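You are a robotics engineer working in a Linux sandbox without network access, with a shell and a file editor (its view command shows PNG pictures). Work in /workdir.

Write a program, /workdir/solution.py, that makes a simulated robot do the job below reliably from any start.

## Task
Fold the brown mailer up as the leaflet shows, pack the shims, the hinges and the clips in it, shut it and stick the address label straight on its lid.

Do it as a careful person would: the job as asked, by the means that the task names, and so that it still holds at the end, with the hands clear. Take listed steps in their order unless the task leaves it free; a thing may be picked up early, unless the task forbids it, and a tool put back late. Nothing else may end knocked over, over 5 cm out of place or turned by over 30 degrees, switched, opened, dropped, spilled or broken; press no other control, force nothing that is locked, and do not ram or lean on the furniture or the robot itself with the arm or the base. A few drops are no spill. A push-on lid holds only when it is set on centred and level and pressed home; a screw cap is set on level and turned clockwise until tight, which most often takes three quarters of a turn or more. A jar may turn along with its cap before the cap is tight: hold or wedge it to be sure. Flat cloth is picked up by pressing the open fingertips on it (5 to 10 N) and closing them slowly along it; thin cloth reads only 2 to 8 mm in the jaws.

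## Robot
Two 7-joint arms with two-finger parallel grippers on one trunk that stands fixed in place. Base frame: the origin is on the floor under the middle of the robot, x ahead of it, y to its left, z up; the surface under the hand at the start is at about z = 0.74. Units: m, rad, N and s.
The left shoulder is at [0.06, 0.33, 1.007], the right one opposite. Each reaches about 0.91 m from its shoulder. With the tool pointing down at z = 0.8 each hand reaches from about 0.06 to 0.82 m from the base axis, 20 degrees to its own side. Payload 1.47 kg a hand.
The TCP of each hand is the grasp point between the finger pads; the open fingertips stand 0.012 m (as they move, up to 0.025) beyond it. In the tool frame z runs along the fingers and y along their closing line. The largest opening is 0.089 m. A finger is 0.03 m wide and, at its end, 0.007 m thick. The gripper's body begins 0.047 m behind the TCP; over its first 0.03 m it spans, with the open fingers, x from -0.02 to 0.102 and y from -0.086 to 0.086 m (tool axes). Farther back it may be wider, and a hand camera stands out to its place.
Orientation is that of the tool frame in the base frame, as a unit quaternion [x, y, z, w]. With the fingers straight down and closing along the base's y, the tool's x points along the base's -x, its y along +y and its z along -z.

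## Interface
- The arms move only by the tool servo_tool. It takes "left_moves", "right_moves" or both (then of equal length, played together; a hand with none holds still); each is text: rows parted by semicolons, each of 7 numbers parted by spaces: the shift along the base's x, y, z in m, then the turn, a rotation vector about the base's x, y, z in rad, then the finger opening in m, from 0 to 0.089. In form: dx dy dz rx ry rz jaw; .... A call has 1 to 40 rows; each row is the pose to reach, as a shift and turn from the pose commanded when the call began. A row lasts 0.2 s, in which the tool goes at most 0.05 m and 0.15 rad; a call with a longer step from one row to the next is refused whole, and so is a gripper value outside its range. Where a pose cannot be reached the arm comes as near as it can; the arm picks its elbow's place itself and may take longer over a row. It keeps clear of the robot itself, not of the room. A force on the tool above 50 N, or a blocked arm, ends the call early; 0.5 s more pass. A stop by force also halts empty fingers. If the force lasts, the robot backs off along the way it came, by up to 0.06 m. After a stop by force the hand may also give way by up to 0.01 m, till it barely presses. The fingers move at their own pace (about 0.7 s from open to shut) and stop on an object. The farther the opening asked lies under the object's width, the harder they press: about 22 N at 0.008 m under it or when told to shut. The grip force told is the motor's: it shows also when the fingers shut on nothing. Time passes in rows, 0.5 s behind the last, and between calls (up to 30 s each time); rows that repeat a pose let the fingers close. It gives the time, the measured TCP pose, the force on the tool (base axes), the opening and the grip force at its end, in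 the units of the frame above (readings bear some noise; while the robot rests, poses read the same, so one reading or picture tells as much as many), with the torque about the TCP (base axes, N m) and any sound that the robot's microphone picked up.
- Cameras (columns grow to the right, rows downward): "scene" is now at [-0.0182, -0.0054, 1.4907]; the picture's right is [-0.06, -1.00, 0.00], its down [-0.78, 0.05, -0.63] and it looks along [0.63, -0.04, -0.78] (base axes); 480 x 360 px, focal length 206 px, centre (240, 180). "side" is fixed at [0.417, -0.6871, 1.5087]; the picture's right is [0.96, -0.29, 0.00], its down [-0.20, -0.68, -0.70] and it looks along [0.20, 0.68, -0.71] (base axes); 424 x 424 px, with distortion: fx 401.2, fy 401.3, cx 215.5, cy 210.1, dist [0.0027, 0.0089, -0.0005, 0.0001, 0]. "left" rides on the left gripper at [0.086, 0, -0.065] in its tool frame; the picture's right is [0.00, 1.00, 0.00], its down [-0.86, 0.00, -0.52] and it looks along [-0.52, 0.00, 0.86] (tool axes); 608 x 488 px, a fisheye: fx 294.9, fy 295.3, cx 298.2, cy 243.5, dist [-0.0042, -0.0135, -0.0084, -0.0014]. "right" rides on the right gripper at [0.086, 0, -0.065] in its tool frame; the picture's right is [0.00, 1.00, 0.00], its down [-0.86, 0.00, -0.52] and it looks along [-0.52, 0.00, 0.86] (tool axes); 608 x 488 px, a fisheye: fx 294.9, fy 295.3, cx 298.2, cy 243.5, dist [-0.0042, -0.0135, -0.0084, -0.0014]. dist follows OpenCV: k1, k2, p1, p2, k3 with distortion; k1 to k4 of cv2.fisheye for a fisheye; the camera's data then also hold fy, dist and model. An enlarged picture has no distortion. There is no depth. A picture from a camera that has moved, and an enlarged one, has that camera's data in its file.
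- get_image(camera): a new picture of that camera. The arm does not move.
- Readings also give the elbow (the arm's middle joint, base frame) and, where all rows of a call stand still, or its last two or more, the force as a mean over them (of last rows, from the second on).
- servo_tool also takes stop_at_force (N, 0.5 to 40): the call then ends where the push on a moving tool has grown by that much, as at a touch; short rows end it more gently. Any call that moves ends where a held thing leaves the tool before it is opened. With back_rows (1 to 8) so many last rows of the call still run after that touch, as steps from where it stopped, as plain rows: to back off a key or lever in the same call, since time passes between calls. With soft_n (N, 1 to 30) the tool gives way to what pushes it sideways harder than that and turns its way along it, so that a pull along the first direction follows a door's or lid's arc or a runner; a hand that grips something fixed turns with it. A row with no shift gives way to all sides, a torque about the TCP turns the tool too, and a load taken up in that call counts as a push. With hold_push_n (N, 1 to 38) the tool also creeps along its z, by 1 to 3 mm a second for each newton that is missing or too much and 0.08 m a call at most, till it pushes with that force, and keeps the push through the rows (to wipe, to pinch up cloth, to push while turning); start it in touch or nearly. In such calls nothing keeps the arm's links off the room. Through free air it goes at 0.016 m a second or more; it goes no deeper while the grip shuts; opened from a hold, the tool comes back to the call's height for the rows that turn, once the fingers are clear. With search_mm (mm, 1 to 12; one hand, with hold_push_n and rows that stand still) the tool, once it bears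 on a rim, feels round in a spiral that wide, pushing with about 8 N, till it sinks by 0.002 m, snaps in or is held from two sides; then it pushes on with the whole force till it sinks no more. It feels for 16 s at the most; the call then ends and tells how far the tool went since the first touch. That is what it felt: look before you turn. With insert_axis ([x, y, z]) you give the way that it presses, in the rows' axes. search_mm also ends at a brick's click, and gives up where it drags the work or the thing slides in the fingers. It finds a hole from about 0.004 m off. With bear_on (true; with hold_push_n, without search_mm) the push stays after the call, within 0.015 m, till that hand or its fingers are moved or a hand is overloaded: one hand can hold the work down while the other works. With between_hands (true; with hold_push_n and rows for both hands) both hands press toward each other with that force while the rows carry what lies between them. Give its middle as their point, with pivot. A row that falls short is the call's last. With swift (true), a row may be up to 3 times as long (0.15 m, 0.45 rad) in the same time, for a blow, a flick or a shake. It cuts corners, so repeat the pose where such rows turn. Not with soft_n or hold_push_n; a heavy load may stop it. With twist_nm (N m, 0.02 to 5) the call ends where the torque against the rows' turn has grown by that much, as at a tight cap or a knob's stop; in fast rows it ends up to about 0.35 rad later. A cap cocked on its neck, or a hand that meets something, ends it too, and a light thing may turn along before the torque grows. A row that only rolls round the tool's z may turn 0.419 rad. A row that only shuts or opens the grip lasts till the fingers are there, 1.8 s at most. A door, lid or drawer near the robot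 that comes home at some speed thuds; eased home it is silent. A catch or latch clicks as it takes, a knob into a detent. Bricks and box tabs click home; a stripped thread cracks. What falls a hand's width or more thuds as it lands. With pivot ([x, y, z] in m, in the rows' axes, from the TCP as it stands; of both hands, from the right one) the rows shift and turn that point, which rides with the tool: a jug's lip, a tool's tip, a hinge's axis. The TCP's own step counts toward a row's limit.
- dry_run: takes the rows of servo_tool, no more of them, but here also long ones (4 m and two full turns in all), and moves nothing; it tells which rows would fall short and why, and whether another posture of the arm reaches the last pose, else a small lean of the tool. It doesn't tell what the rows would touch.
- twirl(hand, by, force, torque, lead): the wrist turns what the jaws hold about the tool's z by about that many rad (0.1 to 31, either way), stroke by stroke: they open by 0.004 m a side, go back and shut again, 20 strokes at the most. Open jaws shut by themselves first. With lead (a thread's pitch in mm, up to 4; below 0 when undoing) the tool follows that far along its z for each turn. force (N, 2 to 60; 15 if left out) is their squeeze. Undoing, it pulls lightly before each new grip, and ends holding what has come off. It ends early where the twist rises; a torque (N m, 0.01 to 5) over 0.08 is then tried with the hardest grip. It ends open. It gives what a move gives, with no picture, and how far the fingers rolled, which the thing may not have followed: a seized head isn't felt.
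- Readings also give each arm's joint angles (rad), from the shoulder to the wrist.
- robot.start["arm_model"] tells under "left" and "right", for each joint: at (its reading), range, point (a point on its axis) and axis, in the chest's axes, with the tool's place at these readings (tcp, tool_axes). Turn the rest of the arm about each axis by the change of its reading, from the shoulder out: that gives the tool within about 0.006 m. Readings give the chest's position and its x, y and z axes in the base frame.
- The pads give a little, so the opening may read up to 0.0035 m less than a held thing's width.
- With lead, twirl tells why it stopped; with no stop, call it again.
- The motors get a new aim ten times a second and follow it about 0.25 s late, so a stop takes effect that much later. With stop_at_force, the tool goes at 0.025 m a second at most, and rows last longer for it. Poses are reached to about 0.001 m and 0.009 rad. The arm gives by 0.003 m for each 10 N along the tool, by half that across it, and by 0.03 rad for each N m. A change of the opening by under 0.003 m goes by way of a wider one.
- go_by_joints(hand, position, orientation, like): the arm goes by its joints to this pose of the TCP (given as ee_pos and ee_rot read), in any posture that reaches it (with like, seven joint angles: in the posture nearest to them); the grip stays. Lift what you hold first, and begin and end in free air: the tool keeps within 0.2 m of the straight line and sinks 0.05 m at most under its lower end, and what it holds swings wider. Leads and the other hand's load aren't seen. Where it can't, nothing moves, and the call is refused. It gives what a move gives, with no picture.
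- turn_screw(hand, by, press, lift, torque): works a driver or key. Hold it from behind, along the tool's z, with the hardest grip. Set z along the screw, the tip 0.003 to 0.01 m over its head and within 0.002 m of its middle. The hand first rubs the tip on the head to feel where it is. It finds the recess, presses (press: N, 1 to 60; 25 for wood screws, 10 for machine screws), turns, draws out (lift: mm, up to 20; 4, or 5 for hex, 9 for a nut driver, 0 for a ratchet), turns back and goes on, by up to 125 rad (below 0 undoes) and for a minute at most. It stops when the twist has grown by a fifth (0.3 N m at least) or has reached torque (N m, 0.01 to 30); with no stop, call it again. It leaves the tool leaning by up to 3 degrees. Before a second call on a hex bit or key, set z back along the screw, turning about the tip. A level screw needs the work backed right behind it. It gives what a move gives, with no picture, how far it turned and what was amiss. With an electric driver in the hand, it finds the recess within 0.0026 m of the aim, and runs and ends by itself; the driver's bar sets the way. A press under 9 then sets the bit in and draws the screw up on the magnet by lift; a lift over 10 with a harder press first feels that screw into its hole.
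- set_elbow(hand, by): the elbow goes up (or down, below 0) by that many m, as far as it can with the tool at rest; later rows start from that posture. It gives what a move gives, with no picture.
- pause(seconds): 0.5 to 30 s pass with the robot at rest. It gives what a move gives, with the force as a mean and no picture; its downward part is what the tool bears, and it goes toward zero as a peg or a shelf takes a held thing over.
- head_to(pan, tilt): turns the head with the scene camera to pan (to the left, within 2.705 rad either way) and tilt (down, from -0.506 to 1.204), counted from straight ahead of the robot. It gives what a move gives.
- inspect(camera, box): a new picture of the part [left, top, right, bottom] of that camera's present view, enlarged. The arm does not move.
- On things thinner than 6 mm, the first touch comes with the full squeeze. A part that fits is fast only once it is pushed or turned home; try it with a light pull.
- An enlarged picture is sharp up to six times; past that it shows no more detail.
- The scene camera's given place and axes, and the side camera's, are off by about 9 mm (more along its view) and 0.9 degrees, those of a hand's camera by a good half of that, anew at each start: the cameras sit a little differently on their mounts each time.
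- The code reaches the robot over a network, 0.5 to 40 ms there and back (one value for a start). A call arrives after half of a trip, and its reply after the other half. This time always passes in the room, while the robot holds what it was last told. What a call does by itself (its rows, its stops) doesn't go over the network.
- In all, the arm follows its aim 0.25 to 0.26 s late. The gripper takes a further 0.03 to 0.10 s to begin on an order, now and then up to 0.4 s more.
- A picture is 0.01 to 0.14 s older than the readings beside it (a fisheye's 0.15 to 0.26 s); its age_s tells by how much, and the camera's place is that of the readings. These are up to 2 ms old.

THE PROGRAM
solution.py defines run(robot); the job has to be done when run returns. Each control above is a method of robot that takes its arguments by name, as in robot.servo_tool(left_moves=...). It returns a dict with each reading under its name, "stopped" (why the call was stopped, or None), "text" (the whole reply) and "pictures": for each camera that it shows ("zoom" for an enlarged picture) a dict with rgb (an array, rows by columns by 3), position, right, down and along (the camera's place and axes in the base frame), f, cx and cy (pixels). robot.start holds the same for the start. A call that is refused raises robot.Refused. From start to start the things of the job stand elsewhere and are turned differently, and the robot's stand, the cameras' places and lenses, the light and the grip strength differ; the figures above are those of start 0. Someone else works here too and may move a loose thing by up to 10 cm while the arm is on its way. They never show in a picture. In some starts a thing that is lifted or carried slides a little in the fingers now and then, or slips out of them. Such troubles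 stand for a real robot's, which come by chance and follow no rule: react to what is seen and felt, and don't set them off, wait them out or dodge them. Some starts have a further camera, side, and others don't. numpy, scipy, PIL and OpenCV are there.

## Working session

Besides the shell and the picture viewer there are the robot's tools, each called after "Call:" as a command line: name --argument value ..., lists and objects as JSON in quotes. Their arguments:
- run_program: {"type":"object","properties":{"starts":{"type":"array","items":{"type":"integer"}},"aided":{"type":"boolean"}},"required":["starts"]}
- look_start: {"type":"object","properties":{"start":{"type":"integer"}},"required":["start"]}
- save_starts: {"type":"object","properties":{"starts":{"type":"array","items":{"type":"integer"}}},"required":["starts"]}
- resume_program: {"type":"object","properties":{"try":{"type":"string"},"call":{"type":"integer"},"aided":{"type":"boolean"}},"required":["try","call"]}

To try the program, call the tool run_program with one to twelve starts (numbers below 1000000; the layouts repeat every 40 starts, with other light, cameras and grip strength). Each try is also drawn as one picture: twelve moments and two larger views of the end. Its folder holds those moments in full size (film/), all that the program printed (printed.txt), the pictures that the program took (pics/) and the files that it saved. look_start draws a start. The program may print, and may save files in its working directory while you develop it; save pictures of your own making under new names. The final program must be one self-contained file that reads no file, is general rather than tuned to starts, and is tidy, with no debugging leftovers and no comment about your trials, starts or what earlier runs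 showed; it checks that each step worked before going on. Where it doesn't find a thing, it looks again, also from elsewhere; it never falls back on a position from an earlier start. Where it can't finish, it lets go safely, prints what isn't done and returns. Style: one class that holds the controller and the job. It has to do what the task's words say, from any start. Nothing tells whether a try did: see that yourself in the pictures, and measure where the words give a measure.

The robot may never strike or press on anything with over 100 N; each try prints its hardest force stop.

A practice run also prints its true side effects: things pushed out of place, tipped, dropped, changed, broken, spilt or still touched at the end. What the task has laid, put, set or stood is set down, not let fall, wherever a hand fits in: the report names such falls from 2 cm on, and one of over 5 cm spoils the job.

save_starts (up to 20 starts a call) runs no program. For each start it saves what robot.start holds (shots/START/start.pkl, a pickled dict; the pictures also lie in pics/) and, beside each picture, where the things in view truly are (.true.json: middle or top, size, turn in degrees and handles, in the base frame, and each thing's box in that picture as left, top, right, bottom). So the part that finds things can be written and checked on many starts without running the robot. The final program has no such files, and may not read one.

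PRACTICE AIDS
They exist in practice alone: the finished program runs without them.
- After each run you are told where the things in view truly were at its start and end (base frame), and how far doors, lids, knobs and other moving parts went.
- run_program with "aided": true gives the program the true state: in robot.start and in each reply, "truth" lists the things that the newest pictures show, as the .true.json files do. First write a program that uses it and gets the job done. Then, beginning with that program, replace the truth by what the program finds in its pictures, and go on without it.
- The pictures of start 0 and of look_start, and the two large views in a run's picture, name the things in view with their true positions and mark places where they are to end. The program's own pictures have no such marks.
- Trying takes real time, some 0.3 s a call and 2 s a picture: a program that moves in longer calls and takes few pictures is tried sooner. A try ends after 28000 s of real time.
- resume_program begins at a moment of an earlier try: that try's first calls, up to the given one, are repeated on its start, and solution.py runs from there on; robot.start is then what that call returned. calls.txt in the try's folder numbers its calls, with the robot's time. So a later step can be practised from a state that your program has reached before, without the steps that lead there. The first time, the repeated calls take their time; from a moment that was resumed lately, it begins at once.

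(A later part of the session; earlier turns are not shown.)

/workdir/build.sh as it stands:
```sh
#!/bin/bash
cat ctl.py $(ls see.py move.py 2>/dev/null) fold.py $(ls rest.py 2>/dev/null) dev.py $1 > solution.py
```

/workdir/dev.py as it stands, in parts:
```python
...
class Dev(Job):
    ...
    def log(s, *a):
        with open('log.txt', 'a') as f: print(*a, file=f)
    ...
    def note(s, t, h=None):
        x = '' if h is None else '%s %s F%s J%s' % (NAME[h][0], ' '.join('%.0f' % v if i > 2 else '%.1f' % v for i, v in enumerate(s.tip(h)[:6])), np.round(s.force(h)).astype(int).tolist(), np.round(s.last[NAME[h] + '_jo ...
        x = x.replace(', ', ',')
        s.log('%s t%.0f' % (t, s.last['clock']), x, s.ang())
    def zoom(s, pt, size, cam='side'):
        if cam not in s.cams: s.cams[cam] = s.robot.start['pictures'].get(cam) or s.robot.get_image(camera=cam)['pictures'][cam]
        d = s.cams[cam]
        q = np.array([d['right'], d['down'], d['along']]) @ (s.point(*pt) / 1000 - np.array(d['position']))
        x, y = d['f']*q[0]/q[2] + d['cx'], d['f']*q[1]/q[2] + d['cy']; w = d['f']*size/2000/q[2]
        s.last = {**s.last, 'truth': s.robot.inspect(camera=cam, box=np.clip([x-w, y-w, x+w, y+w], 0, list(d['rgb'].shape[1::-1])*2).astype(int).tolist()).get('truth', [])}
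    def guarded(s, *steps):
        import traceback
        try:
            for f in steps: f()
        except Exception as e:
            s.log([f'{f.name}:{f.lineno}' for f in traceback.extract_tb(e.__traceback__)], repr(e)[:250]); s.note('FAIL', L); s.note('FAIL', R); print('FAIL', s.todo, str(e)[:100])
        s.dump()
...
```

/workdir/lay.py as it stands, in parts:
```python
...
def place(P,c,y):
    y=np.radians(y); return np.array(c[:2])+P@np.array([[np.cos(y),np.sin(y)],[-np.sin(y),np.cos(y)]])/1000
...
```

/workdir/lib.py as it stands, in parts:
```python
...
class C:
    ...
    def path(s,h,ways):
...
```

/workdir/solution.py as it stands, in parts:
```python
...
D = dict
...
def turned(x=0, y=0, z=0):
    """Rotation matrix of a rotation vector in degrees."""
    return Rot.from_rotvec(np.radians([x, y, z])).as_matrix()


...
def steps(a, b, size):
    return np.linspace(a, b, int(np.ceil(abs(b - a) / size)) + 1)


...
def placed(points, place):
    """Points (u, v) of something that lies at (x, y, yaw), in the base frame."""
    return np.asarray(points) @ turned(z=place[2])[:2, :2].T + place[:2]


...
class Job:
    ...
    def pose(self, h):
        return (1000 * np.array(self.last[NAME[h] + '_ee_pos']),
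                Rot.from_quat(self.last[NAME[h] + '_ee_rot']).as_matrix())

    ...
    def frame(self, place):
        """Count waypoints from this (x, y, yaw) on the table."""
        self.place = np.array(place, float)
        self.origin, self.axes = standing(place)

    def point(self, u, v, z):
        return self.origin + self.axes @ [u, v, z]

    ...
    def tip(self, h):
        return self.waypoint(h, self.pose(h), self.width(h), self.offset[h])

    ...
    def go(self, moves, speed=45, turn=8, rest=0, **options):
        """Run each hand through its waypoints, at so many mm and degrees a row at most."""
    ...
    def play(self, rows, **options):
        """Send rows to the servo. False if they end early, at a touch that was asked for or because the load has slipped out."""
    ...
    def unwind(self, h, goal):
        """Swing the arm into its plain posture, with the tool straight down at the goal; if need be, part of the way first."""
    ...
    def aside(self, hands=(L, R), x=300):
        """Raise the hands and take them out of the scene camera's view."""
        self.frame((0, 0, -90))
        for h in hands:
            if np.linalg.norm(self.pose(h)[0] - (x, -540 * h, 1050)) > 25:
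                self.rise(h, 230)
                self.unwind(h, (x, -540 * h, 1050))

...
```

View /workdir/tmp/chk106b.png

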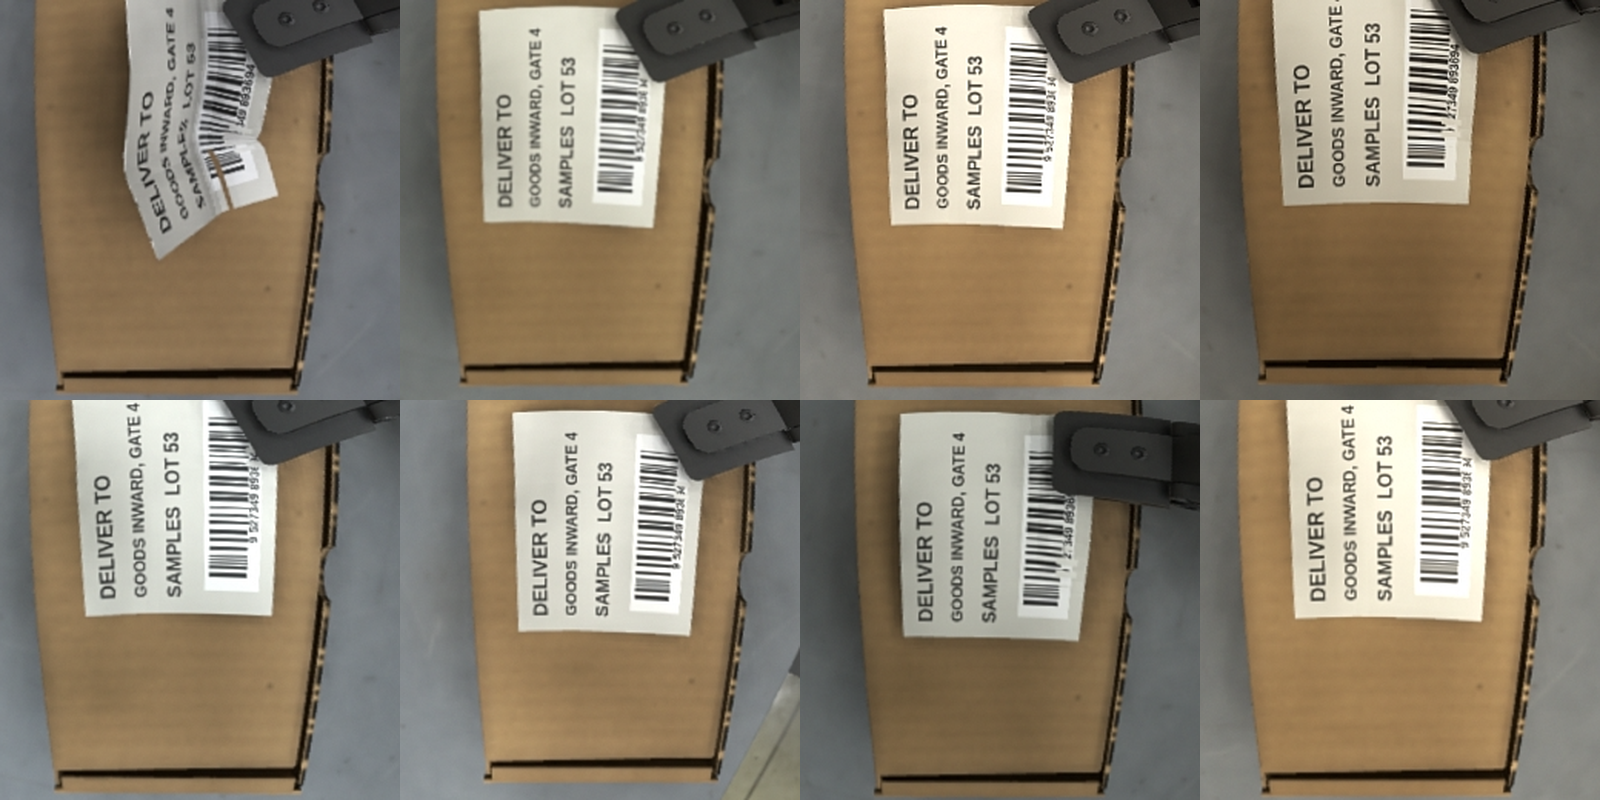

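```bash
cd /workdir; cat e6.py; sed -n 70,140p dev.py; for s in 132 133 134 135 139; do echo "$s: $(awk '/dry_run/{n=NR} {a[NR]=$0} END{for(i=n+1;i<=n+17;i++){split(a[i],x," ");split(a[i-1],y," ");printf "%.1f%s ", x[2]-y[2], substr(x[4],1,1)}}' runs/106_start$s/calls.txt)"; done; cat runs/106_start134/pics/434_right.json | head -c 900; echo; cat runs/106_start134/pics/472_left.json | head -c 600
```

```text
LAY = {0: ([647.0, -402.0, -117.0], [492.0, -0.0, -89.0], -748), 12: ([374.0, -390.0, -89.0], [491.0, 5.0, -89.0], -696), 16: ([445.0, -421.0, -89.0], [489.0, 0.0, -89.0], -696), 31: ([675.0, -266.0, -98.0], [510.0, 87.0, -80.0], -600), 37: ([505.0, -479.0, -93.0], [492.0, -1.0, -90.0], -748), 22: ([480.0, -375.0, -110.0], [488.0, 29.0, -87.0], -648), 5: ([570.0, -428.0, -93.0], [491.0, -2.0, -90.0], -696), 1: ([499.0, -497.0, -91.0], [488.0, -6.0, -91.0], -796), 2: ([550.0, -428.0, -71.0], [493.0, -3.0, -89.0], -704), 3: ([493.0, -355.0, -121.0], [501.0, 39.0, -85.0], -648), 4: ([691.0, -441.0, -97.0], [513.0, -2.0, -88.0], -696), 6: ([624.0, -383.0, -56.0], [491.0, -1.0, -90.0], -696), 7: ([439.0, -369.0, -126.0], [482.0, 29.0, -85.0], -648), 13: ([392.0, -488.0, -98.0], [489.0, -1.0, -90.0], -800), 17: ([518.0, -320.0, -90.0], [510.0, 90.0, -80.0], -596), 33: ([535.0, -424.0, -95.0], [500.0, 17.0, -88.0], -700), 9: ([490.0, -429.0, -64.0], [490.0, 4.0, -89.0], -696), 35: ([555.0, -653.0, -96.0], [490.0, -73.0, -90.0], -896), 15: ([380.0, -504.0, -82.0], [491.0, -2.0, -90.0], -800), 21: ([549.0, -431.0, -59.0], [489.0, -0.0, -90.0], -700), 38: ([502.0, -404.0, -89.0], [489.0, 1.0, -89.0], -648), 8: ([475.0, -382.0, -125.0], [490.0, 10.0, -89.0], -696), 10: ([673.0, -361.0, -105.0], [511.0, 14.0, -89.0], -696), 11: ([626.0, -329.0, -89.0], [481.0, 37.0, -84.0], -596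), 14: ([431.0, -406.0, -88.0], [489.0, -4.0, -90.0], -696), 26: ([495.0, -514.0, -53.0], [494.0, 0.0, -91.0], -748), 18: ([472.0, -404.0, -70.0], [490.0, 30.0, -86.0], -648), 19: ([628.0, -416.0, -99.0], [486.0, -4.0, -89.0], -748), 20: ([451.0, -438.0, -119.0], [490.0, -7.0, -90.0], -696), 23: ([499.0, -362.0, -84.0], [473.0, 42.0, -84.0], -596), 24: ([524.0, -457.0, -87.0], [510.0, 0.0, -90.0], -700), 25: ([582.0, -381.0, -107.0], [490.0, 0.0, -90.0], -748), 27: ([426.0, -426.0, -115.0], [491.0, -1.0, -90.0], -696), 28: ([528.0, -366.0, -89.0], [490.0, 30.0, -86.0], -596), 29: ([426.0, -371.0, -121.0], [490.0, 30.0, -86.0], -696), 30: ([591.0, -350.0, -67.0], [482.0, 40.0, -85.0], -648), 34: ([535.0, -358.0, -79.0], [490.0, 48.0, -84.0], -600), 32: ([544.0, -396.0, -73.0], [490.0, 10.0, -89.0], -700), 36: ([593.0, -443.0, -118.0], [490.0, 0.0, -90.0], -700), 39: ([441.0, -399.0, -60.0], [490.0, 50.0, -84.0], -648)}
def run(robot):
    s = Dev(robot); s.only = 1; s.view = {}
    t = s.true_place('address label')
    n = min(LAY, key=lambda n: np.linalg.norm(LAY[n][0][:2] - t[:2]))
    label, work, right = LAY[n]; work = np.array(work)
    s.table = np.uint8(GRID[..., 1] >= right); s.todo = ['label']
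    s.at['label'] = t; s.at['mailer'] = np.array([*placed((0, 570 - work[0]), work), work[2] + (-7 if work[1] < 30 else 6)])
    s.spot = lambda thing, camera='scene', least=0: camera != 'scene'
    def f():
        s.log(np.round(s.forward(R, s.last['right_joint angles'])[0] - s.pose(R)[0], 1))
        s.aside()
        grip = s.take_label()
        s.frame(s.at['mailer'])
        goal = np.array([*placed((20, 0), s.place), s.place[2]])
        s.lay_label(grip, goal)
        s.log(np.round(s.last['right_joint angles'], 2), s.last['right_elbow'])
        s.go({R: grip(30, 97, 60, 20)}, speed=10)
        s.go({R: grip(35, 130, 45, 20)})
        s.go({R: grip(35, 230, 20, 20)})
        s.upright(R)
        s.note('end', R)
    s.guarded(f)
        return ' '.join(out)
    def walls(s): return ' '.join('%s%.1f' % (k[0].upper(), s.T().get('brown mailer %s wall' % k, {}).get('now', 0)) for k in ('front', 'back'))
    def note(s, t, h=None):
        x = '' if h is None else '%s %s F%s J%s' % (NAME[h][0], ' '.join('%.0f' % v if i > 2 else '%.1f' % v for i, v in enumerate(s.tip(h)[:6])), np.round(s.force(h)).astype(int).tolist(), np.round(s.last[NAME[h] + '_joint angles'][4:], 1).tolist())
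        x = x.replace(', ', ',')
        s.log('%s t%.0f' % (t, s.last['clock']), x, s.ang())
    def zoom(s, pt, size, cam='side'):
        if cam not in s.cams: s.cams[cam] = s.robot.start['pictures'].get(cam) or s.robot.get_image(camera=cam)['pictures'][cam]
        d = s.cams[cam]
        q = np.array([d['right'], d['down'], d['along']]) @ (s.point(*pt) / 1000 - np.array(d['position']))
        x, y = d['f']*q[0]/q[2] + d['cx'], d['f']*q[1]/q[2] + d['cy']; w = d['f']*size/2000/q[2]
        s.last = {**s.last, 'truth': s.robot.inspect(camera=cam, box=np.clip([x-w, y-w, x+w, y+w], 0, list(d['rgb'].shape[1::-1])*2).astype(int).tolist()).get('truth', [])}
    def guarded(s, *steps):
        import traceback
        try:
            for f in steps: f()
        except Exception as e:
            s.log([f'{f.name}:{f.lineno}' for f in traceback.extract_tb(e.__traceback__)], repr(e)[:250]); s.note('FAIL', L); s.note('FAIL', R); print('FAIL', s.todo, str(e)[:100])
        s.dump()
    def true_frame(s):
        T = s.T(); m = T['brown mailer']; c = 1000*np.array(m['centre'][:2]); a = m['yaw']
        K = {'inner wall': 212.5, 'wall top': 173.8, 'outer wall': 134.4}; A = [(0, 0)]; B = [c]
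        for h in NAME:
            for k, u in K.items():
                t = T.get('brown mailer %s %s' % (NAME[h], k))
                if t and t['centre'][2] < 0.7435: A.append((h*u, 0)); B.append(1000*np.array(t['centre'][:2]))
        A = np.array(A, float); B = np.array(B)
        if len(A) > 3:
            a0, b0 = A - A.mean(0), B - B.mean(0)
            a = np.degrees(np.arctan2((a0[:, 0]*b0[:, 1] - a0[:, 1]*b0[:, 0]).sum(), (a0*b0).sum()))
            c = B.mean(0) - turned(z=a)[:2, :2] @ A.mean(0)
        s.frame((*c, a))
    def true_place(s, n):
        t = s.T()[n]; return np.array([1000*t['centre'][0], 1000*t['centre'][1], t['yaw']])


def marked(name):
    def f(s, *a):
        s.mark(name + ''.join(NAME[x][0] if x in (L, R) and x is not True else '' for x in a if isinstance(x, int)))
        return getattr(Job, name)(s, *a)
    setattr(Dev, name, f)
for name in ('fold_walls', 'raise_back', 'fold_back_ear', 'raise_front', 'fold_front_ear', 'fold_sides', 'raise_side', 'fold_lid', 'crease_tuck', 'pack', 'close', 'stick_label'): marked(name)
132: 3.3s 1.1s 1.5s 2.0s 1.3s 1.3s 2.5s 4.0g 1.6g 0.1i 0.1i 3.9s 4.4s 1.9s 2.1s 1.0p 0.0g 
133: 4.3s 1.1s 1.6s 2.0s 1.4s 2.0s 2.9s 4.5g 1.5g 0.0i 0.2i 3.9s 4.6s 2.1s 1.4s 1.0p 0.0g 
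134: 3.5s 1.2s 1.5s 1.9s 1.4s 1.3s 2.3s 4.2g 2.2g 0.0i 0.1i 4.0s 4.5s 2.0s 1.3s 1.0p 0.0g 
135: 3.6s 1.1s 1.5s 2.0s 1.3s 1.5s 2.9s 1.6g 2.6g 1.6g 0.0i 0.2i 3.9s 3.9s 2.7s 1.5s 1.0p 
139: 3.7s 1.2s 1.6s 1.9s 1.3s 2.1s 2.9s 4.4g 1.6g 0.0i 0.1i 4.0s 3.9s 1.9s 2.1s 1.0p 0.0g 
{"position": [0.5186, -0.4031, 0.9459], "right": [0.0242, -0.9997, 0.0054], "down": [-0.8554, -0.018, 0.5177], "along": [-0.5174, -0.0171, -0.8556], "f": 294.9, "cx": 298.2, "cy": 243.5, "fy": 295.3, "dist": [-0.0042, -0.0135, -0.0084, -0.0014], "model": "fisheye", "age_s": 0.172}
{"position": [0.5787, -0.0187, 0.9871], "right": [-0.9934, 0.1147, -0.0048], "down": [0.0959, 0.8518, 0.5151], "along": [0.0631, 0.5112, -0.8571], "f": 294.9, "cx": 298.2, "cy": 243.5, "fy": 295.3, "dist": [-0.0042, -0.0135, -0.0084, -0.0014], "model": "fisheye", "age_s": 0.2}
```

```bash
cd /workdir; python3 - <<'E'
from PIL import Image
import glob,os
def last(r):
    fs=sorted(glob.glob(f'runs/{r}/pics/*_right.png'),key=lambda f:int(os.path.basename(f).split('_')[0]))
    return fs[-1]
items=[last(f'106_start{s}') for s in (134,132,133,135)]
im=Image.new('RGB',(4*400,320))
for i,f in enumerate(items): im.paste(Image.open(f).convert('RGB').resize((400,320),Image.LANCZOS),(i*400,0))
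im.save('tmp/chk106c.png')
E
ls runs/106_start134/film
```

```text
00_0s.png
01_31s.png
02_60s.png
03_79s.png
04_112s.png
05_146s.png
06_196s.png
07_279s.png
08_388s.png
09_458s.png
10_536s.png
11_623s.png
```

```bash
cd /workdir; grep -n "def take_label" -A34 rest.py | cut -c1-150 | head -60; cat > e7.py <<'E'

def run(robot):
    s = Dev(robot); s.only = 1; s.view = {}; s.todo = ['label']
    s.last = s.robot.get_image(camera='scene') and s.last
    cam = s.robot.get_image(camera='scene')['pictures']['scene']; s.cams['scene'] = cam
    t = np.array([430., -406, -88]); s.frame(t); s.jaw[R] = 30
    at = s.tip(R); side = 10 * round((90 - at[3]) / 10)
    grip = functools.partial(s.label_grip, side)
    g = grip(0, 77.7)
    s.log('side', side, at.round(1), g)
    yaw = t[2] - (at[3] - g['a'])
    s.frame((*t[:2], yaw)); at = s.tip(R)
    s.frame((*placed((at[0] - g['u'], at[1] - g['v']), s.place), yaw)); s.log('place', s.place, s.tip(R).round(1))
    s.at['label'] = s.place.copy(); s.at['mailer'] = np.array([569., -8, -97])
    def shot(name):
        s.robot.get_image(camera='right')
        s.zoom(s.axes.T @ (s.pose(R)[0] - s.origin), 300, 'scene')
        s.note(name, R)
    def f():
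        shot('at')
        s.go({R: D(w=0)}, rest=2); shot('shut')
        (p, rot), hinge = s.cmd[R], s.point(15, 0, 75.5)
        rolls = [turned(*-t * s.axes[:, 1]) for t in steps(3, 21, 3)]
        s.play({R: [(hinge + roll @ (p - hinge), roll @ rot, 0) for roll in rolls]}); shot('rolled')
        s.go({R: D(dz=8)}, speed=2); shot('dz8')
        s.go({R: grip(0, 140)}, speed=15); shot('140')
        s.frame((0, 0, -90))
        with contextlib.suppress(RuntimeError):
            s.go({R: [D(z=240), D(u=230, v=560)]})
        shot('mid')
        s.unwind(R, (500, -230, 1030)); shot('unwound')
        s.aside((R,)); shot('aside')
        s.frame(s.at['mailer'])
        s.go({R: grip(0, 220, 0, 20), L: D(u=230, v=10, z=170, a=-90, lu=0, lv=0, w=0, ox=0, oy=0)}); shot('over')
        s.frame(s.at['mailer'] - (0, 0, 1))
        s.go({R: grip(0, 140, shift=20)}); shot('leaned')
        s.go({R: [grip(0, 100, shift=20)]}, speed=15, turn=3); shot('100')
        s.go({R: [grip(0, 92, 70, 20), grip(0, 87, 65, 20)]}, speed=15, turn=3); shot('87')
        s.go({L: D(u=70, z=160)})
        s.robot.get_image(camera='left')
    s.guarded(f)
E
./build.sh e7.py; python3 -c "import ast;ast.parse(open('solution.py').read())"
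```

```text
172:    def take_label(self):
173-        """Pinch the overhanging corner and roll it up: the label peels from that end. Returns the grip."""
174-        failed = []
175-        for _ in tries('I cannot get hold of the label', 8):
176-            place = self.at['label']
177-            self.frame(place)
178-            self.go({R: [D(u=0, v=0, z=170, a=0, lu=0, lv=0, w=89, ox=0, oy=0), D(z=130)]})
179-            if not self.spot('label', 'right', 0.5):
180-                self.find('label')
181-            elif apart(place, self.at['label']) < 10:
182-                side = self.label_side(failed)
183-                self.frame(self.at['label'])
184-                grip = functools.partial(self.label_grip, side)
185-                try:
186-                    self.go({R: [D(grip(35, 150), w=30), grip(35, 90)]})
187-                except RuntimeError:
188-                    failed.append(side)
189-                    self.upright(R)
190-                    continue
191-                self.go({R: grip(0, 77.7)}, speed=15)
192-                self.go({R: D(w=0)}, rest=2)
193-                self.note('pinch side %d w%.1f' % (side, self.width(R)), R)
194-                (p, rot), hinge = self.cmd[R], self.point(15, 0, 75.5)
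195-                rolls = [turned(*-t * self.axes[:, 1]) for t in steps(3, 21, 3)]
196-                self.play({R: [(hinge + roll @ (p - hinge), roll @ rot, 0) for roll in rolls]})
197-                self.note('rolled', R)
198-                self.go({R: D(dz=8)}, speed=2)
199-                self.note('lifted', R)
200-                self.go({R: grip(0, 140)}, speed=15)
201-                self.note('up', R)
202-                self.upright(R)
203-                self.note('aside', R)
204-                if not self.spot('label'):
205-                    return grip
206-
```

Call:
resume_program --try "106_start134" --call 411 --aided true

```text
start 134: the program ran to its end; ended at 619 s after 39 calls; force stops 2, the hardest at 65 N; side effects: parcel label is still touched; parcel lid is still touched; parcel flap is still touched; parcel left side is still touched; picture: runs/107_start134/film.png
truly, at the start (base frame, m): brown mailer middle [0.478, -0.045, 0.741], turned -93.0 degrees; shims middle [0.501, 0.381, 0.748], turned -60.0 degrees; brown mailer inside top [0.482, -0.045, 0.743], turned -93.0 degrees; hinges middle [0.719, 0.188, 0.748], turned 131.0 degrees; clips middle [0.596, 0.26, 0.748], turned 164.0 degrees; address label middle [0.43, -0.406, 0.815], turned -88.0 degrees; brown mailer left inner wall middle [0.489, 0.167, 0.741], turned to 0.0 degrees (shut 90.0, open 0.0); brown mailer left wall top middle [0.487, 0.129, 0.741], turned to 0.0 degrees (shut 90.0, open 0.0); brown mailer left front ear middle [0.394, 0.08, 0.741], turned to -0.0 degrees (shut 90.0, open 0.0); brown mailer left outer wall middle [0.485, 0.089, 0.741], turned to -0.0 degrees (shut 90.0, open 0.0); brown mailer right front ear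 middle [0.381, -0.159, 0.741], turned to -0.0 degrees (shut 90.0, open 0.0); brown mailer front wall middle [0.387, -0.04, 0.741], turned to -0.0 degrees (shut 90.0, open 0.0); brown mailer right outer wall middle [0.47, -0.179, 0.741], turned to -0.0 degrees (shut 90.0, open 0.0); brown mailer right wall top middle [0.468, -0.219, 0.741], turned to 0.0 degrees (shut 90.0, open 0.0); brown mailer left back ear middle [0.574, 0.07, 0.741], turned to 0.0 degrees (shut 90.0, open 0.0); brown mailer right inner wall middle [0.466, -0.257, 0.741], turned to 0.0 degrees (shut 90.0, open 0.0)
truly, at the end (base frame, m): brown mailer middle [0.632, 0.019, 0.844], turned 164.0 degrees; shims middle [0.5, 0.381, 0.748], turned -1.0 degrees; brown mailer inside top [0.632, 0.015, 0.844], turned 164.0 degrees; hinges middle [0.748, 0.369, 0.748], turned 135.0 degrees; clips middle [0.665, 0.328, 0.748], turned 135.0 degrees; address label middle [0.573, -0.071, 0.808], turned -155.0 degrees; brown mailer lid middle [0.536, -0.062, 0.878], turned to 10.8 degrees (shut 90.0, open 0.0); brown mailer front wall middle [0.586, 0.06, 0.871], turned to 87.4 degrees (shut 90.0, open 0.0); brown mailer left front ear middle [0.633, 0.025, 0.951], turned to 88.0 degrees (shut 90.0, open 0.0); brown mailer right lid wing middle [0.49, -0.056, 0.775], turned to -16.7 degrees (shut 90.0, open 0.0); brown mailer left outer wall middle [0.646, -0.006, 0.953], turned to 76.8 degrees (shut 90.0, open 0.0); brown mailer tuck flap middle [0.458, -0.076, 0.912], turned to -4.8 degrees (shut 90.0, open 0.0); brown mailer back wall middle [0.616, -0.043, 0.843], turned to 92.5 degrees (shut 90.0, open 0.0); brown mailer left wall top middle [0.618, -0.021, 0.975], turned to -27.1 degrees (shut 90.0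, open 0.0); brown mailer right inner wall middle [0.483, -0.003, 0.763], turned to 0.4 degrees (shut 90.0, open 0.0); brown mailer right back ear middle [0.572, -0.008, 0.763], turned to 88.7 degrees (shut 90.0, open 0.0)
truly, parts that move: brown mailer left inner wall turns from 90 (shut) to 0 (open) degrees: 0 at the start, 0 to 14.5 on the way, 2.1 at the end; brown mailer left wall top turns from 90 (shut) to 0 (open) degrees: 0 at the start, -27.1 to 82.8 on the way, -27.1 at the end; brown mailer left front ear turns from 90 (shut) to 0 (open) degrees: -0 at the start, -13.7 to 167.3 on the way, 88 at the end; brown mailer left outer wall turns from 90 (shut) to 0 (open) degrees: -0 at the start, -0 to 90.3 on the way, 76.8 at the end; brown mailer right front ear turns from 90 (shut) to 0 (open) degrees: -0 at the start, -30 to 168.9 on the way, 84.6 at the end; brown mailer front wall turns from 90 (shut) to 0 (open) degrees: -0 at the start, -0.1 to 151.2 on the way, 87.4 at the end; brown mailer right outer wall turns from 90 (shut) to 0 (open) degrees: -0 at the start, -0 to 7.8 on the way, 3.1 at the end; brown mailer right wall top turns from 90 (shut) to 0 (open) degrees: 0 at the start, -0.4 to 28 on the way, 14.6 at the end
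```

```bash
cd /workdir; cp tidy_v1.py solution.py; cat runs/107_start134/log.txt | cut -c1-200; ls runs/107_start134/pics | grep png | sort -n | tail -32 | tr '\n' ' '
```

```text
side 30 [ 28.3 -23.2  77.2  60.7 -37.5  64.5  30.6   0.    0. ] {'u': np.float64(31.0), 'v': np.float64(-23.0), 'z': 77.7, 'a': 60, 'lu': np.float64(-37.49999999999999), 'lv': np.float64(64.9519052838
place [ 430.12491776 -403.55373006  -88.73905652] [ 31.  -23.   77.2  60.  -38.3  64.1  30.6   0.    0. ]
at t589 r 31.0 -23.0 77.2 60 -38 64 F[1,-1,4] J[0.5,0.3,-0.7] b(-160,-60 y-66 t74) label [2, 0, 75] y1 t0
shut t591 r 30.8 -22.3 79.0 60 -39 65 F[2,-2,9] J[0.5,0.3,-0.7] b(-161,-64 y-60 t74) label [2, 0, 79] y1 t0
rolled t593 r 28.8 -22.1 84.0 47 -26 60 F[-1,-1,4] J[0.4,0.0,-0.8] b(-169,-83 y-15 t64) label [0, 0, 84] y1 t0
dz8 t594 r 30.0 -22.4 91.0 47 -26 60 F[0,-2,0] J[0.4,0.1,-0.8] b(-168,-82 y-15 t64) label [2, 0, 88] y-0 t11
140 t596 r 29.9 -23.3 140.7 60 -38 65 F[-1,0,0] J[0.5,0.4,-0.6] b(-161,-45 y-52 t79) label [3, -3, 124] y4 t27
mid t599 r 238.0 558.6 236.1 59 -38 64 F[1,-1,0] J[0.5,-0.7,-0.1] b(73,593 y-53 t78) label [215, 584, 234] y-20 t43
unwound t604 r 230.0 499.9 265.8 -0 -0 0 F[0,0,0] J[-0.0,1.3,0.2] b(208,408 y0 t21) label [224, 504, 235] y4 t71
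aside t606 r 540.2 301.0 285.6 0 -0 -0 F[-1,-1,-1] J[-0.3,1.5,-0.4] b(527,216 y0 t22) label [531, 309, 256] y-5 t63
over t610 r 49.7 -24.7 220.4 60 0 -0 F[1,0,0] J[-0.1,1.2,1.7] b(-28,-57 y-60 t23) label [58, -21, 192] y-99 t55
leaned t614 r 54.4 -23.2 142.5 60 -38 65 F[1,-1,3] J[0.2,-1.3,2.0] b(-81,13 y-64 t57) label [38, 6, 137] y-26 t58
100 t616 r 52.6 -24.0 104.4 60 -37 65 F[1,-1,5] J[0.2,-1.3,2.1] b(-89,19 y-61 t69) label [36, 6, 101] y-21 t51
87 t618 r 51.6 -21.9 85.7 60 -32 57 F[0,1,0] J[0.1,-1.1,2.0] b(-102,21 y-60 t67) label [34, 4, 73] y-16 t54
460_scene.png 461_scene.png 462_right.png 463_zoom.png 465_right.png 466_zoom.png 468_right.png 469_zoom.png 471_right.png 472_zoom.png 474_right.png 475_zoom.png 477_right.png 478_zoom.png 480_right.png 481_zoom.png 483_right.png 484_zoom.png 486_right.png 487_zoom.png 489_right.png 490_zoom.png 492_right.png 493_zoom.png 495_right.png 496_zoom.png 498_left.png 
```

```bash
cd /workdir; python3 - <<'E'
from PIL import Image
import glob,os
key=lambda f:int(os.path.basename(f).split('_')[0])
zs=[f for f in sorted(glob.glob('runs/107_start134/pics/*_zoom.png'),key=key) if key(f)>=462][:9]
rs=[f for f in sorted(glob.glob('runs/107_start134/pics/*_right.png'),key=key) if key(f)>=462][:9]
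im=Image.new('RGB',(5*300,4*240))
for i,(z,r) in enumerate(zip(zs,rs)):
    im.paste(Image.open(z).convert('RGB').resize((300,240),Image.LANCZOS),(i%5*300,i//5*480))
    im.paste(Image.open(r).convert('RGB').crop((150,130,450,370)),(i%5*300,i//5*480+240))
im.save('tmp/chk107.png')
E
grep -h -E '^(pinch side|rolled t.*label|lifted|up t|aside t)' runs/10[0125]_*/log.txt | sed -E 's/J\[[^]]*\]//; s/b\([^)]*\)//' | cut -c1-120 | grep -E '^(pinch|up)' | head -36
```

```text
up t278 r 207.7 -28.3 83.8 -91 -0 0 F[2,-1,1]   Rin=15 Rto=23 F=76 B=80
up t320 l 206.0 -28.9 84.5 -91 0 0 F[2,0,0]   Lin=14 Lto=21
pinch side 60 w0.6 t521 r 29.4 -28.5 80.6 30 -65 38 F[2,0,5]   label [-1, 1, 80] y1 t0
up t526 r 31.7 -30.0 169.8 30 -65 37 F[1,0,-1]   label [3, -3, 152] y3 t25
up t309 r 209.2 -29.8 84.8 -91 0 0 F[2,-1,1]   Rin=15 Rto=20 F=78 B=80
up t349 l 207.5 -29.2 84.9 -90 0 0 F[1,0,1]   Rin=94 Rto=86 Lin=15 Lto=21
pinch side 0 w0.8 t547 r 32.1 -20.1 77.8 90 0 75 F[0,-1,0]   label [0, 0, 79] y0 t0
up t552 r 30.4 -19.2 168.5 90 -0 75 F[0,1,0]   label [-2, -3, 158] y3 t24
up t407 r 206.4 -28.5 83.8 -91 -0 0 F[2,1,0]   Rin=15 Rto=24 F=81 B=78
up t445 l 206.0 -26.7 84.0 -91 0 0 F[2,0,0]   Lin=16 Lto=29
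pinch side 30 w0.5 t638 r 30.4 -21.7 80.1 60 -37 65 F[1,-1,0]   label [1, 1, 80] y-0 t0
up t643 r 31.1 -23.4 169.4 60 -37 65 F[0,1,0]   label [4, -4, 153] y3 t26
up t332 r 204.4 -29.1 86.5 -91 0 0 F[3,0,1]   Rin=15 Rto=23 F=83 B=77
up t375 l 208.4 -30.5 85.4 -91 0 -0 F[2,0,1]   Lin=14 Lto=16 B=85
pinch side 30 w0.4 t612 r 32.1 -23.5 80.0 60 -38 65 F[1,-2,5]   label [-1, 0, 80] y0 t0
up t618 r 30.7 -24.2 168.9 60 -37 65 F[0,0,0]   label [0, -4, 152] y3 t27
up t383 r 208.4 -28.2 85.4 -91 0 -0 F[2,0,0]   Rin=14 Rto=19 F=85 B=78
up t422 l 209.8 -28.4 85.4 -91 0 0 F[1,0,0]   Lin=15 Lto=19
pinch side 40 w0.4 t622 r 29.8 -25.7 80.4 50 -48 58 F[0,0,4]   label [0, 0, 80] y-1 t0
up t627 r 32.1 -24.4 170.7 50 -48 57 F[0,0,-1]   label [4, -2, 153] y2 t26
up t305 r 204.7 -30.6 85.2 -91 0 0 F[3,0,0]   Rin=14 Rto=23 F=82 B=78
up t346 l 207.3 -28.1 85.2 -91 0 0 F[2,0,0]   Lin=15 Lto=23
pinch side 30 w0.3 t550 r 29.7 -22.2 79.6 60 -38 65 F[0,-2,3]   label [0, 1, 80] y0 t0
up t555 r 31.6 -22.8 170.8 60 -37 65 F[0,0,0]   label [3, -2, 155] y1 t25
up t301 r 208.9 -28.6 84.9 -91 0 -0 F[3,-1,2]   Rin=15 Rto=20 F=82 B=77
up t340 l 208.6 -28.1 86.8 -91 0 0 F[3,0,1]   Lin=14 Lto=17 B=86
pinch side 20 w0.4 t545 r 32.4 -21.2 79.2 70 -26 71 F[0,0,3]   label [-1, 0, 79] y-0 t0
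up t551 r 31.7 -21.4 170.6 70 -26 71 F[1,1,0]   label [0, -3, 155] y4 t27
up t336 r 208.4 -28.7 83.7 -91 0 -0 F[2,1,1]   Rin=14 Rto=24 F=81 B=80
up t374 l 209.4 -29.5 86.6 -91 0 0 F[3,0,2]   Lin=13 Lto=14
pinch side 30 w0.2 t588 r 31.9 -24.1 80.2 60 -38 65 F[0,-1,3]   label [1, 1, 80] y0 t0
up t593 r 31.3 -24.3 169.1 60 -37 65 F[0,0,0]   label [2, -3, 153] y2 t25
up t427 r 206.8 -29.5 83.5 -91 0 -0 F[0,-1,1]   Rin=15 Rto=26 F=83 B=81
up t465 l 209.4 -29.3 85.6 -91 0 -0 F[2,0,0]   Lin=14 Lto=17
pinch side 30 w0.2 t691 r 31.1 -23.8 80.2 60 -38 65 F[-1,-2,3]   label [0, 1, 80] y0 t0
up t696 r 28.3 -23.6 169.8 60 -37 65 F[0,0,0]   label [-1, -2, 152] y2 t26
```

View /workdir/tmp/chk107.png

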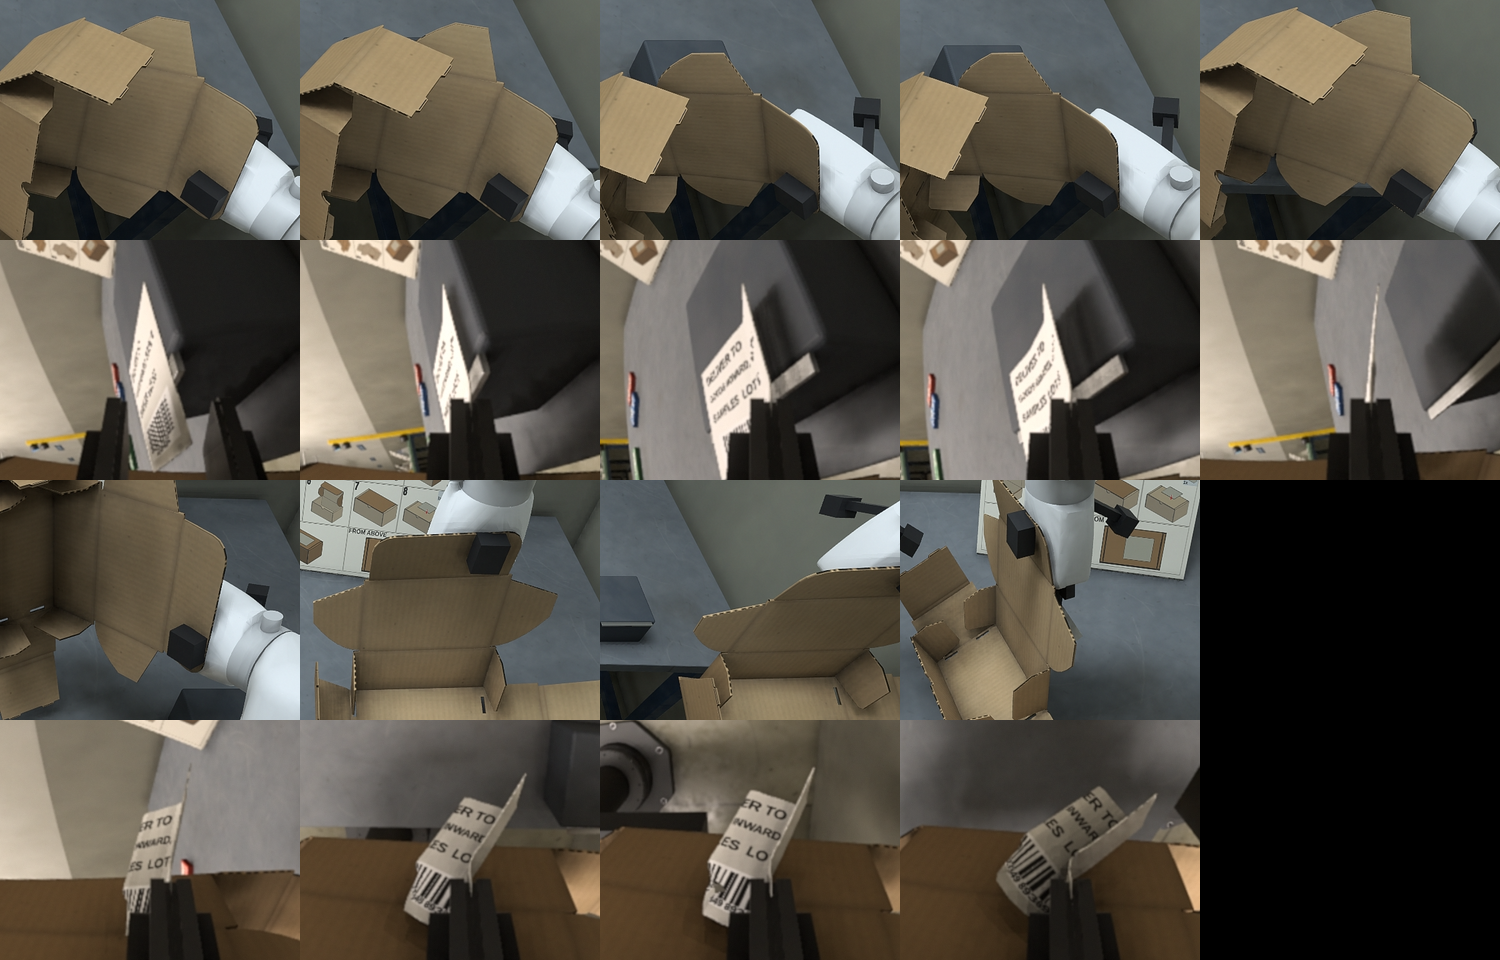

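```bash
cd /workdir; sed -n 206,262p rest.py | cut -c1-170; cat > e8.py <<'E'

class Watch(Dev):
    watching = False
    def label_side(s, failed):
        s.watching = True
        return Dev.label_side(s, failed)
    def shot(s, name):
        if s.watching:
            s.robot.get_image(camera='right')
            s.log('   shot', name, s.robot.n, np.round(s.last['right_joint angles'], 1).tolist())
            s.note('   .', R)
    def play(s, rows, **k):
        r = Dev.play(s, rows, **k)
        if R in rows: s.shot('play')
        return r
    def swing(s, h, *a):
        r = Dev.swing(s, h, *a)
        if h == R: s.shot('swing %s' % r)
        return r
    def lay_label(s, *a):
        Dev.lay_label(s, *a)
        s.watching = False


def run(robot):
    s = Watch(robot); s.only = 1
    s.guarded(s.work)
E
./build.sh e8.py; python3 -c "import ast;ast.parse(open('solution.py').read())"
```

```text
    def lay_label(self, grip, goal):
        """Lower the held label onto the lid; where the left camera shows it askew, lift it and lay it anew."""
        aim = self.at['mailer'] - (0, 0, 1)
        self.go({R: grip(0, 220, 0, 20), L: D(u=230, v=10, z=170, a=-90, lu=0, lv=0, w=0, ox=0, oy=0)})
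        for _ in tries('the label does not lie straight'):
            self.frame(aim)
            self.go({R: grip(0, 140, shift=20)})
            self.note('over', R)
            self.go({R: [grip(0, 100, shift=20), grip(0, 92, 70, 20), grip(0, 87, 65, 20)]}, speed=15, turn=3)
            self.go({L: D(u=70, z=160)})
            self.at['label'] = goal
            if not self.spot('label', 'left', 0.35):
                raise RuntimeError('I have lost the label')
            self.note('laid %s' % np.round(self.at['label'] - goal, 1), R)
            turn = wrap(goal[2] - self.at['label'][2], -90, 180)
            if abs(turn) < 3.5 and apart(self.at['label'], goal) < 14:
                break
            aim = np.array([*placed(aim[:2] - self.at['label'][:2], np.array([*goal[:2], turn])), aim[2] + turn])
            self.go({L: D(u=150)})
            self.go({R: grip(0, 140, shift=20)}, speed=5)

    def stick_label(self):
        """Lay the label a little right of the lid's middle, tack it with the left hand, then press it on all over."""
        self.push_out(R if self.at['mailer'][1] > 30 else L)
        grip = self.take_label()
        self.track('box')
        goal = np.array([*placed((20, 0), self.place), self.place[2]])
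        self.lay_label(grip, goal)
        self.go({L: [D(u=100, v=10, z=170, a=0, lu=-25), D(u=10, v=3, z=100)]})
        self.go({L: D(z=70)}, speed=4)
        self.note('tack', L)
        self.go({R: D(w=8)}, rest=2)
        self.go({R: grip(30, 97, 60, 20)}, speed=4)
        self.note('out', R)
        self.go({L: D(z=100), R: grip(35, 130, 45, 20)})
        self.go({L: D(u=100, z=130, a=-90, lu=0), R: grip(35, 230, 20, 20)})
        self.upright(R)
        self.frame(self.at['mailer'])
        for v, u in itertools.product((0, 23, -23), (10, -5, -20, -35, -50)):
            top = 73.5 + 0.035 * v
            self.go({L: [D(u=u, v=v, z=top + 8), D(z=top + 1), D(self.deeper(L, u, v, 9), z=top - 9), {}, {},
                         D(u=u, v=v, z=top + 1), D(z=top + 8)]}, speed=15)
        self.go({L: D(u=-20, v=0, z=140, w=89)})
        seen = self.spot('label', 'left')
        self.note('label %s %s' % (seen, np.round(self.at['label'] - goal, 1)))
        self.go({L: D(u=250, z=220)})
        if not seen or apart(self.at['label'], goal) > 20:
            raise RuntimeError('the label is not straight on the lid')
        self.done('label')

    # ------------------------------------------------------------ the job

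    def hold_down(self, h):
        """Hold the blank by the end of this hand's own side."""
        if h in self.pressing:
            self.let_go(h, 100)
```

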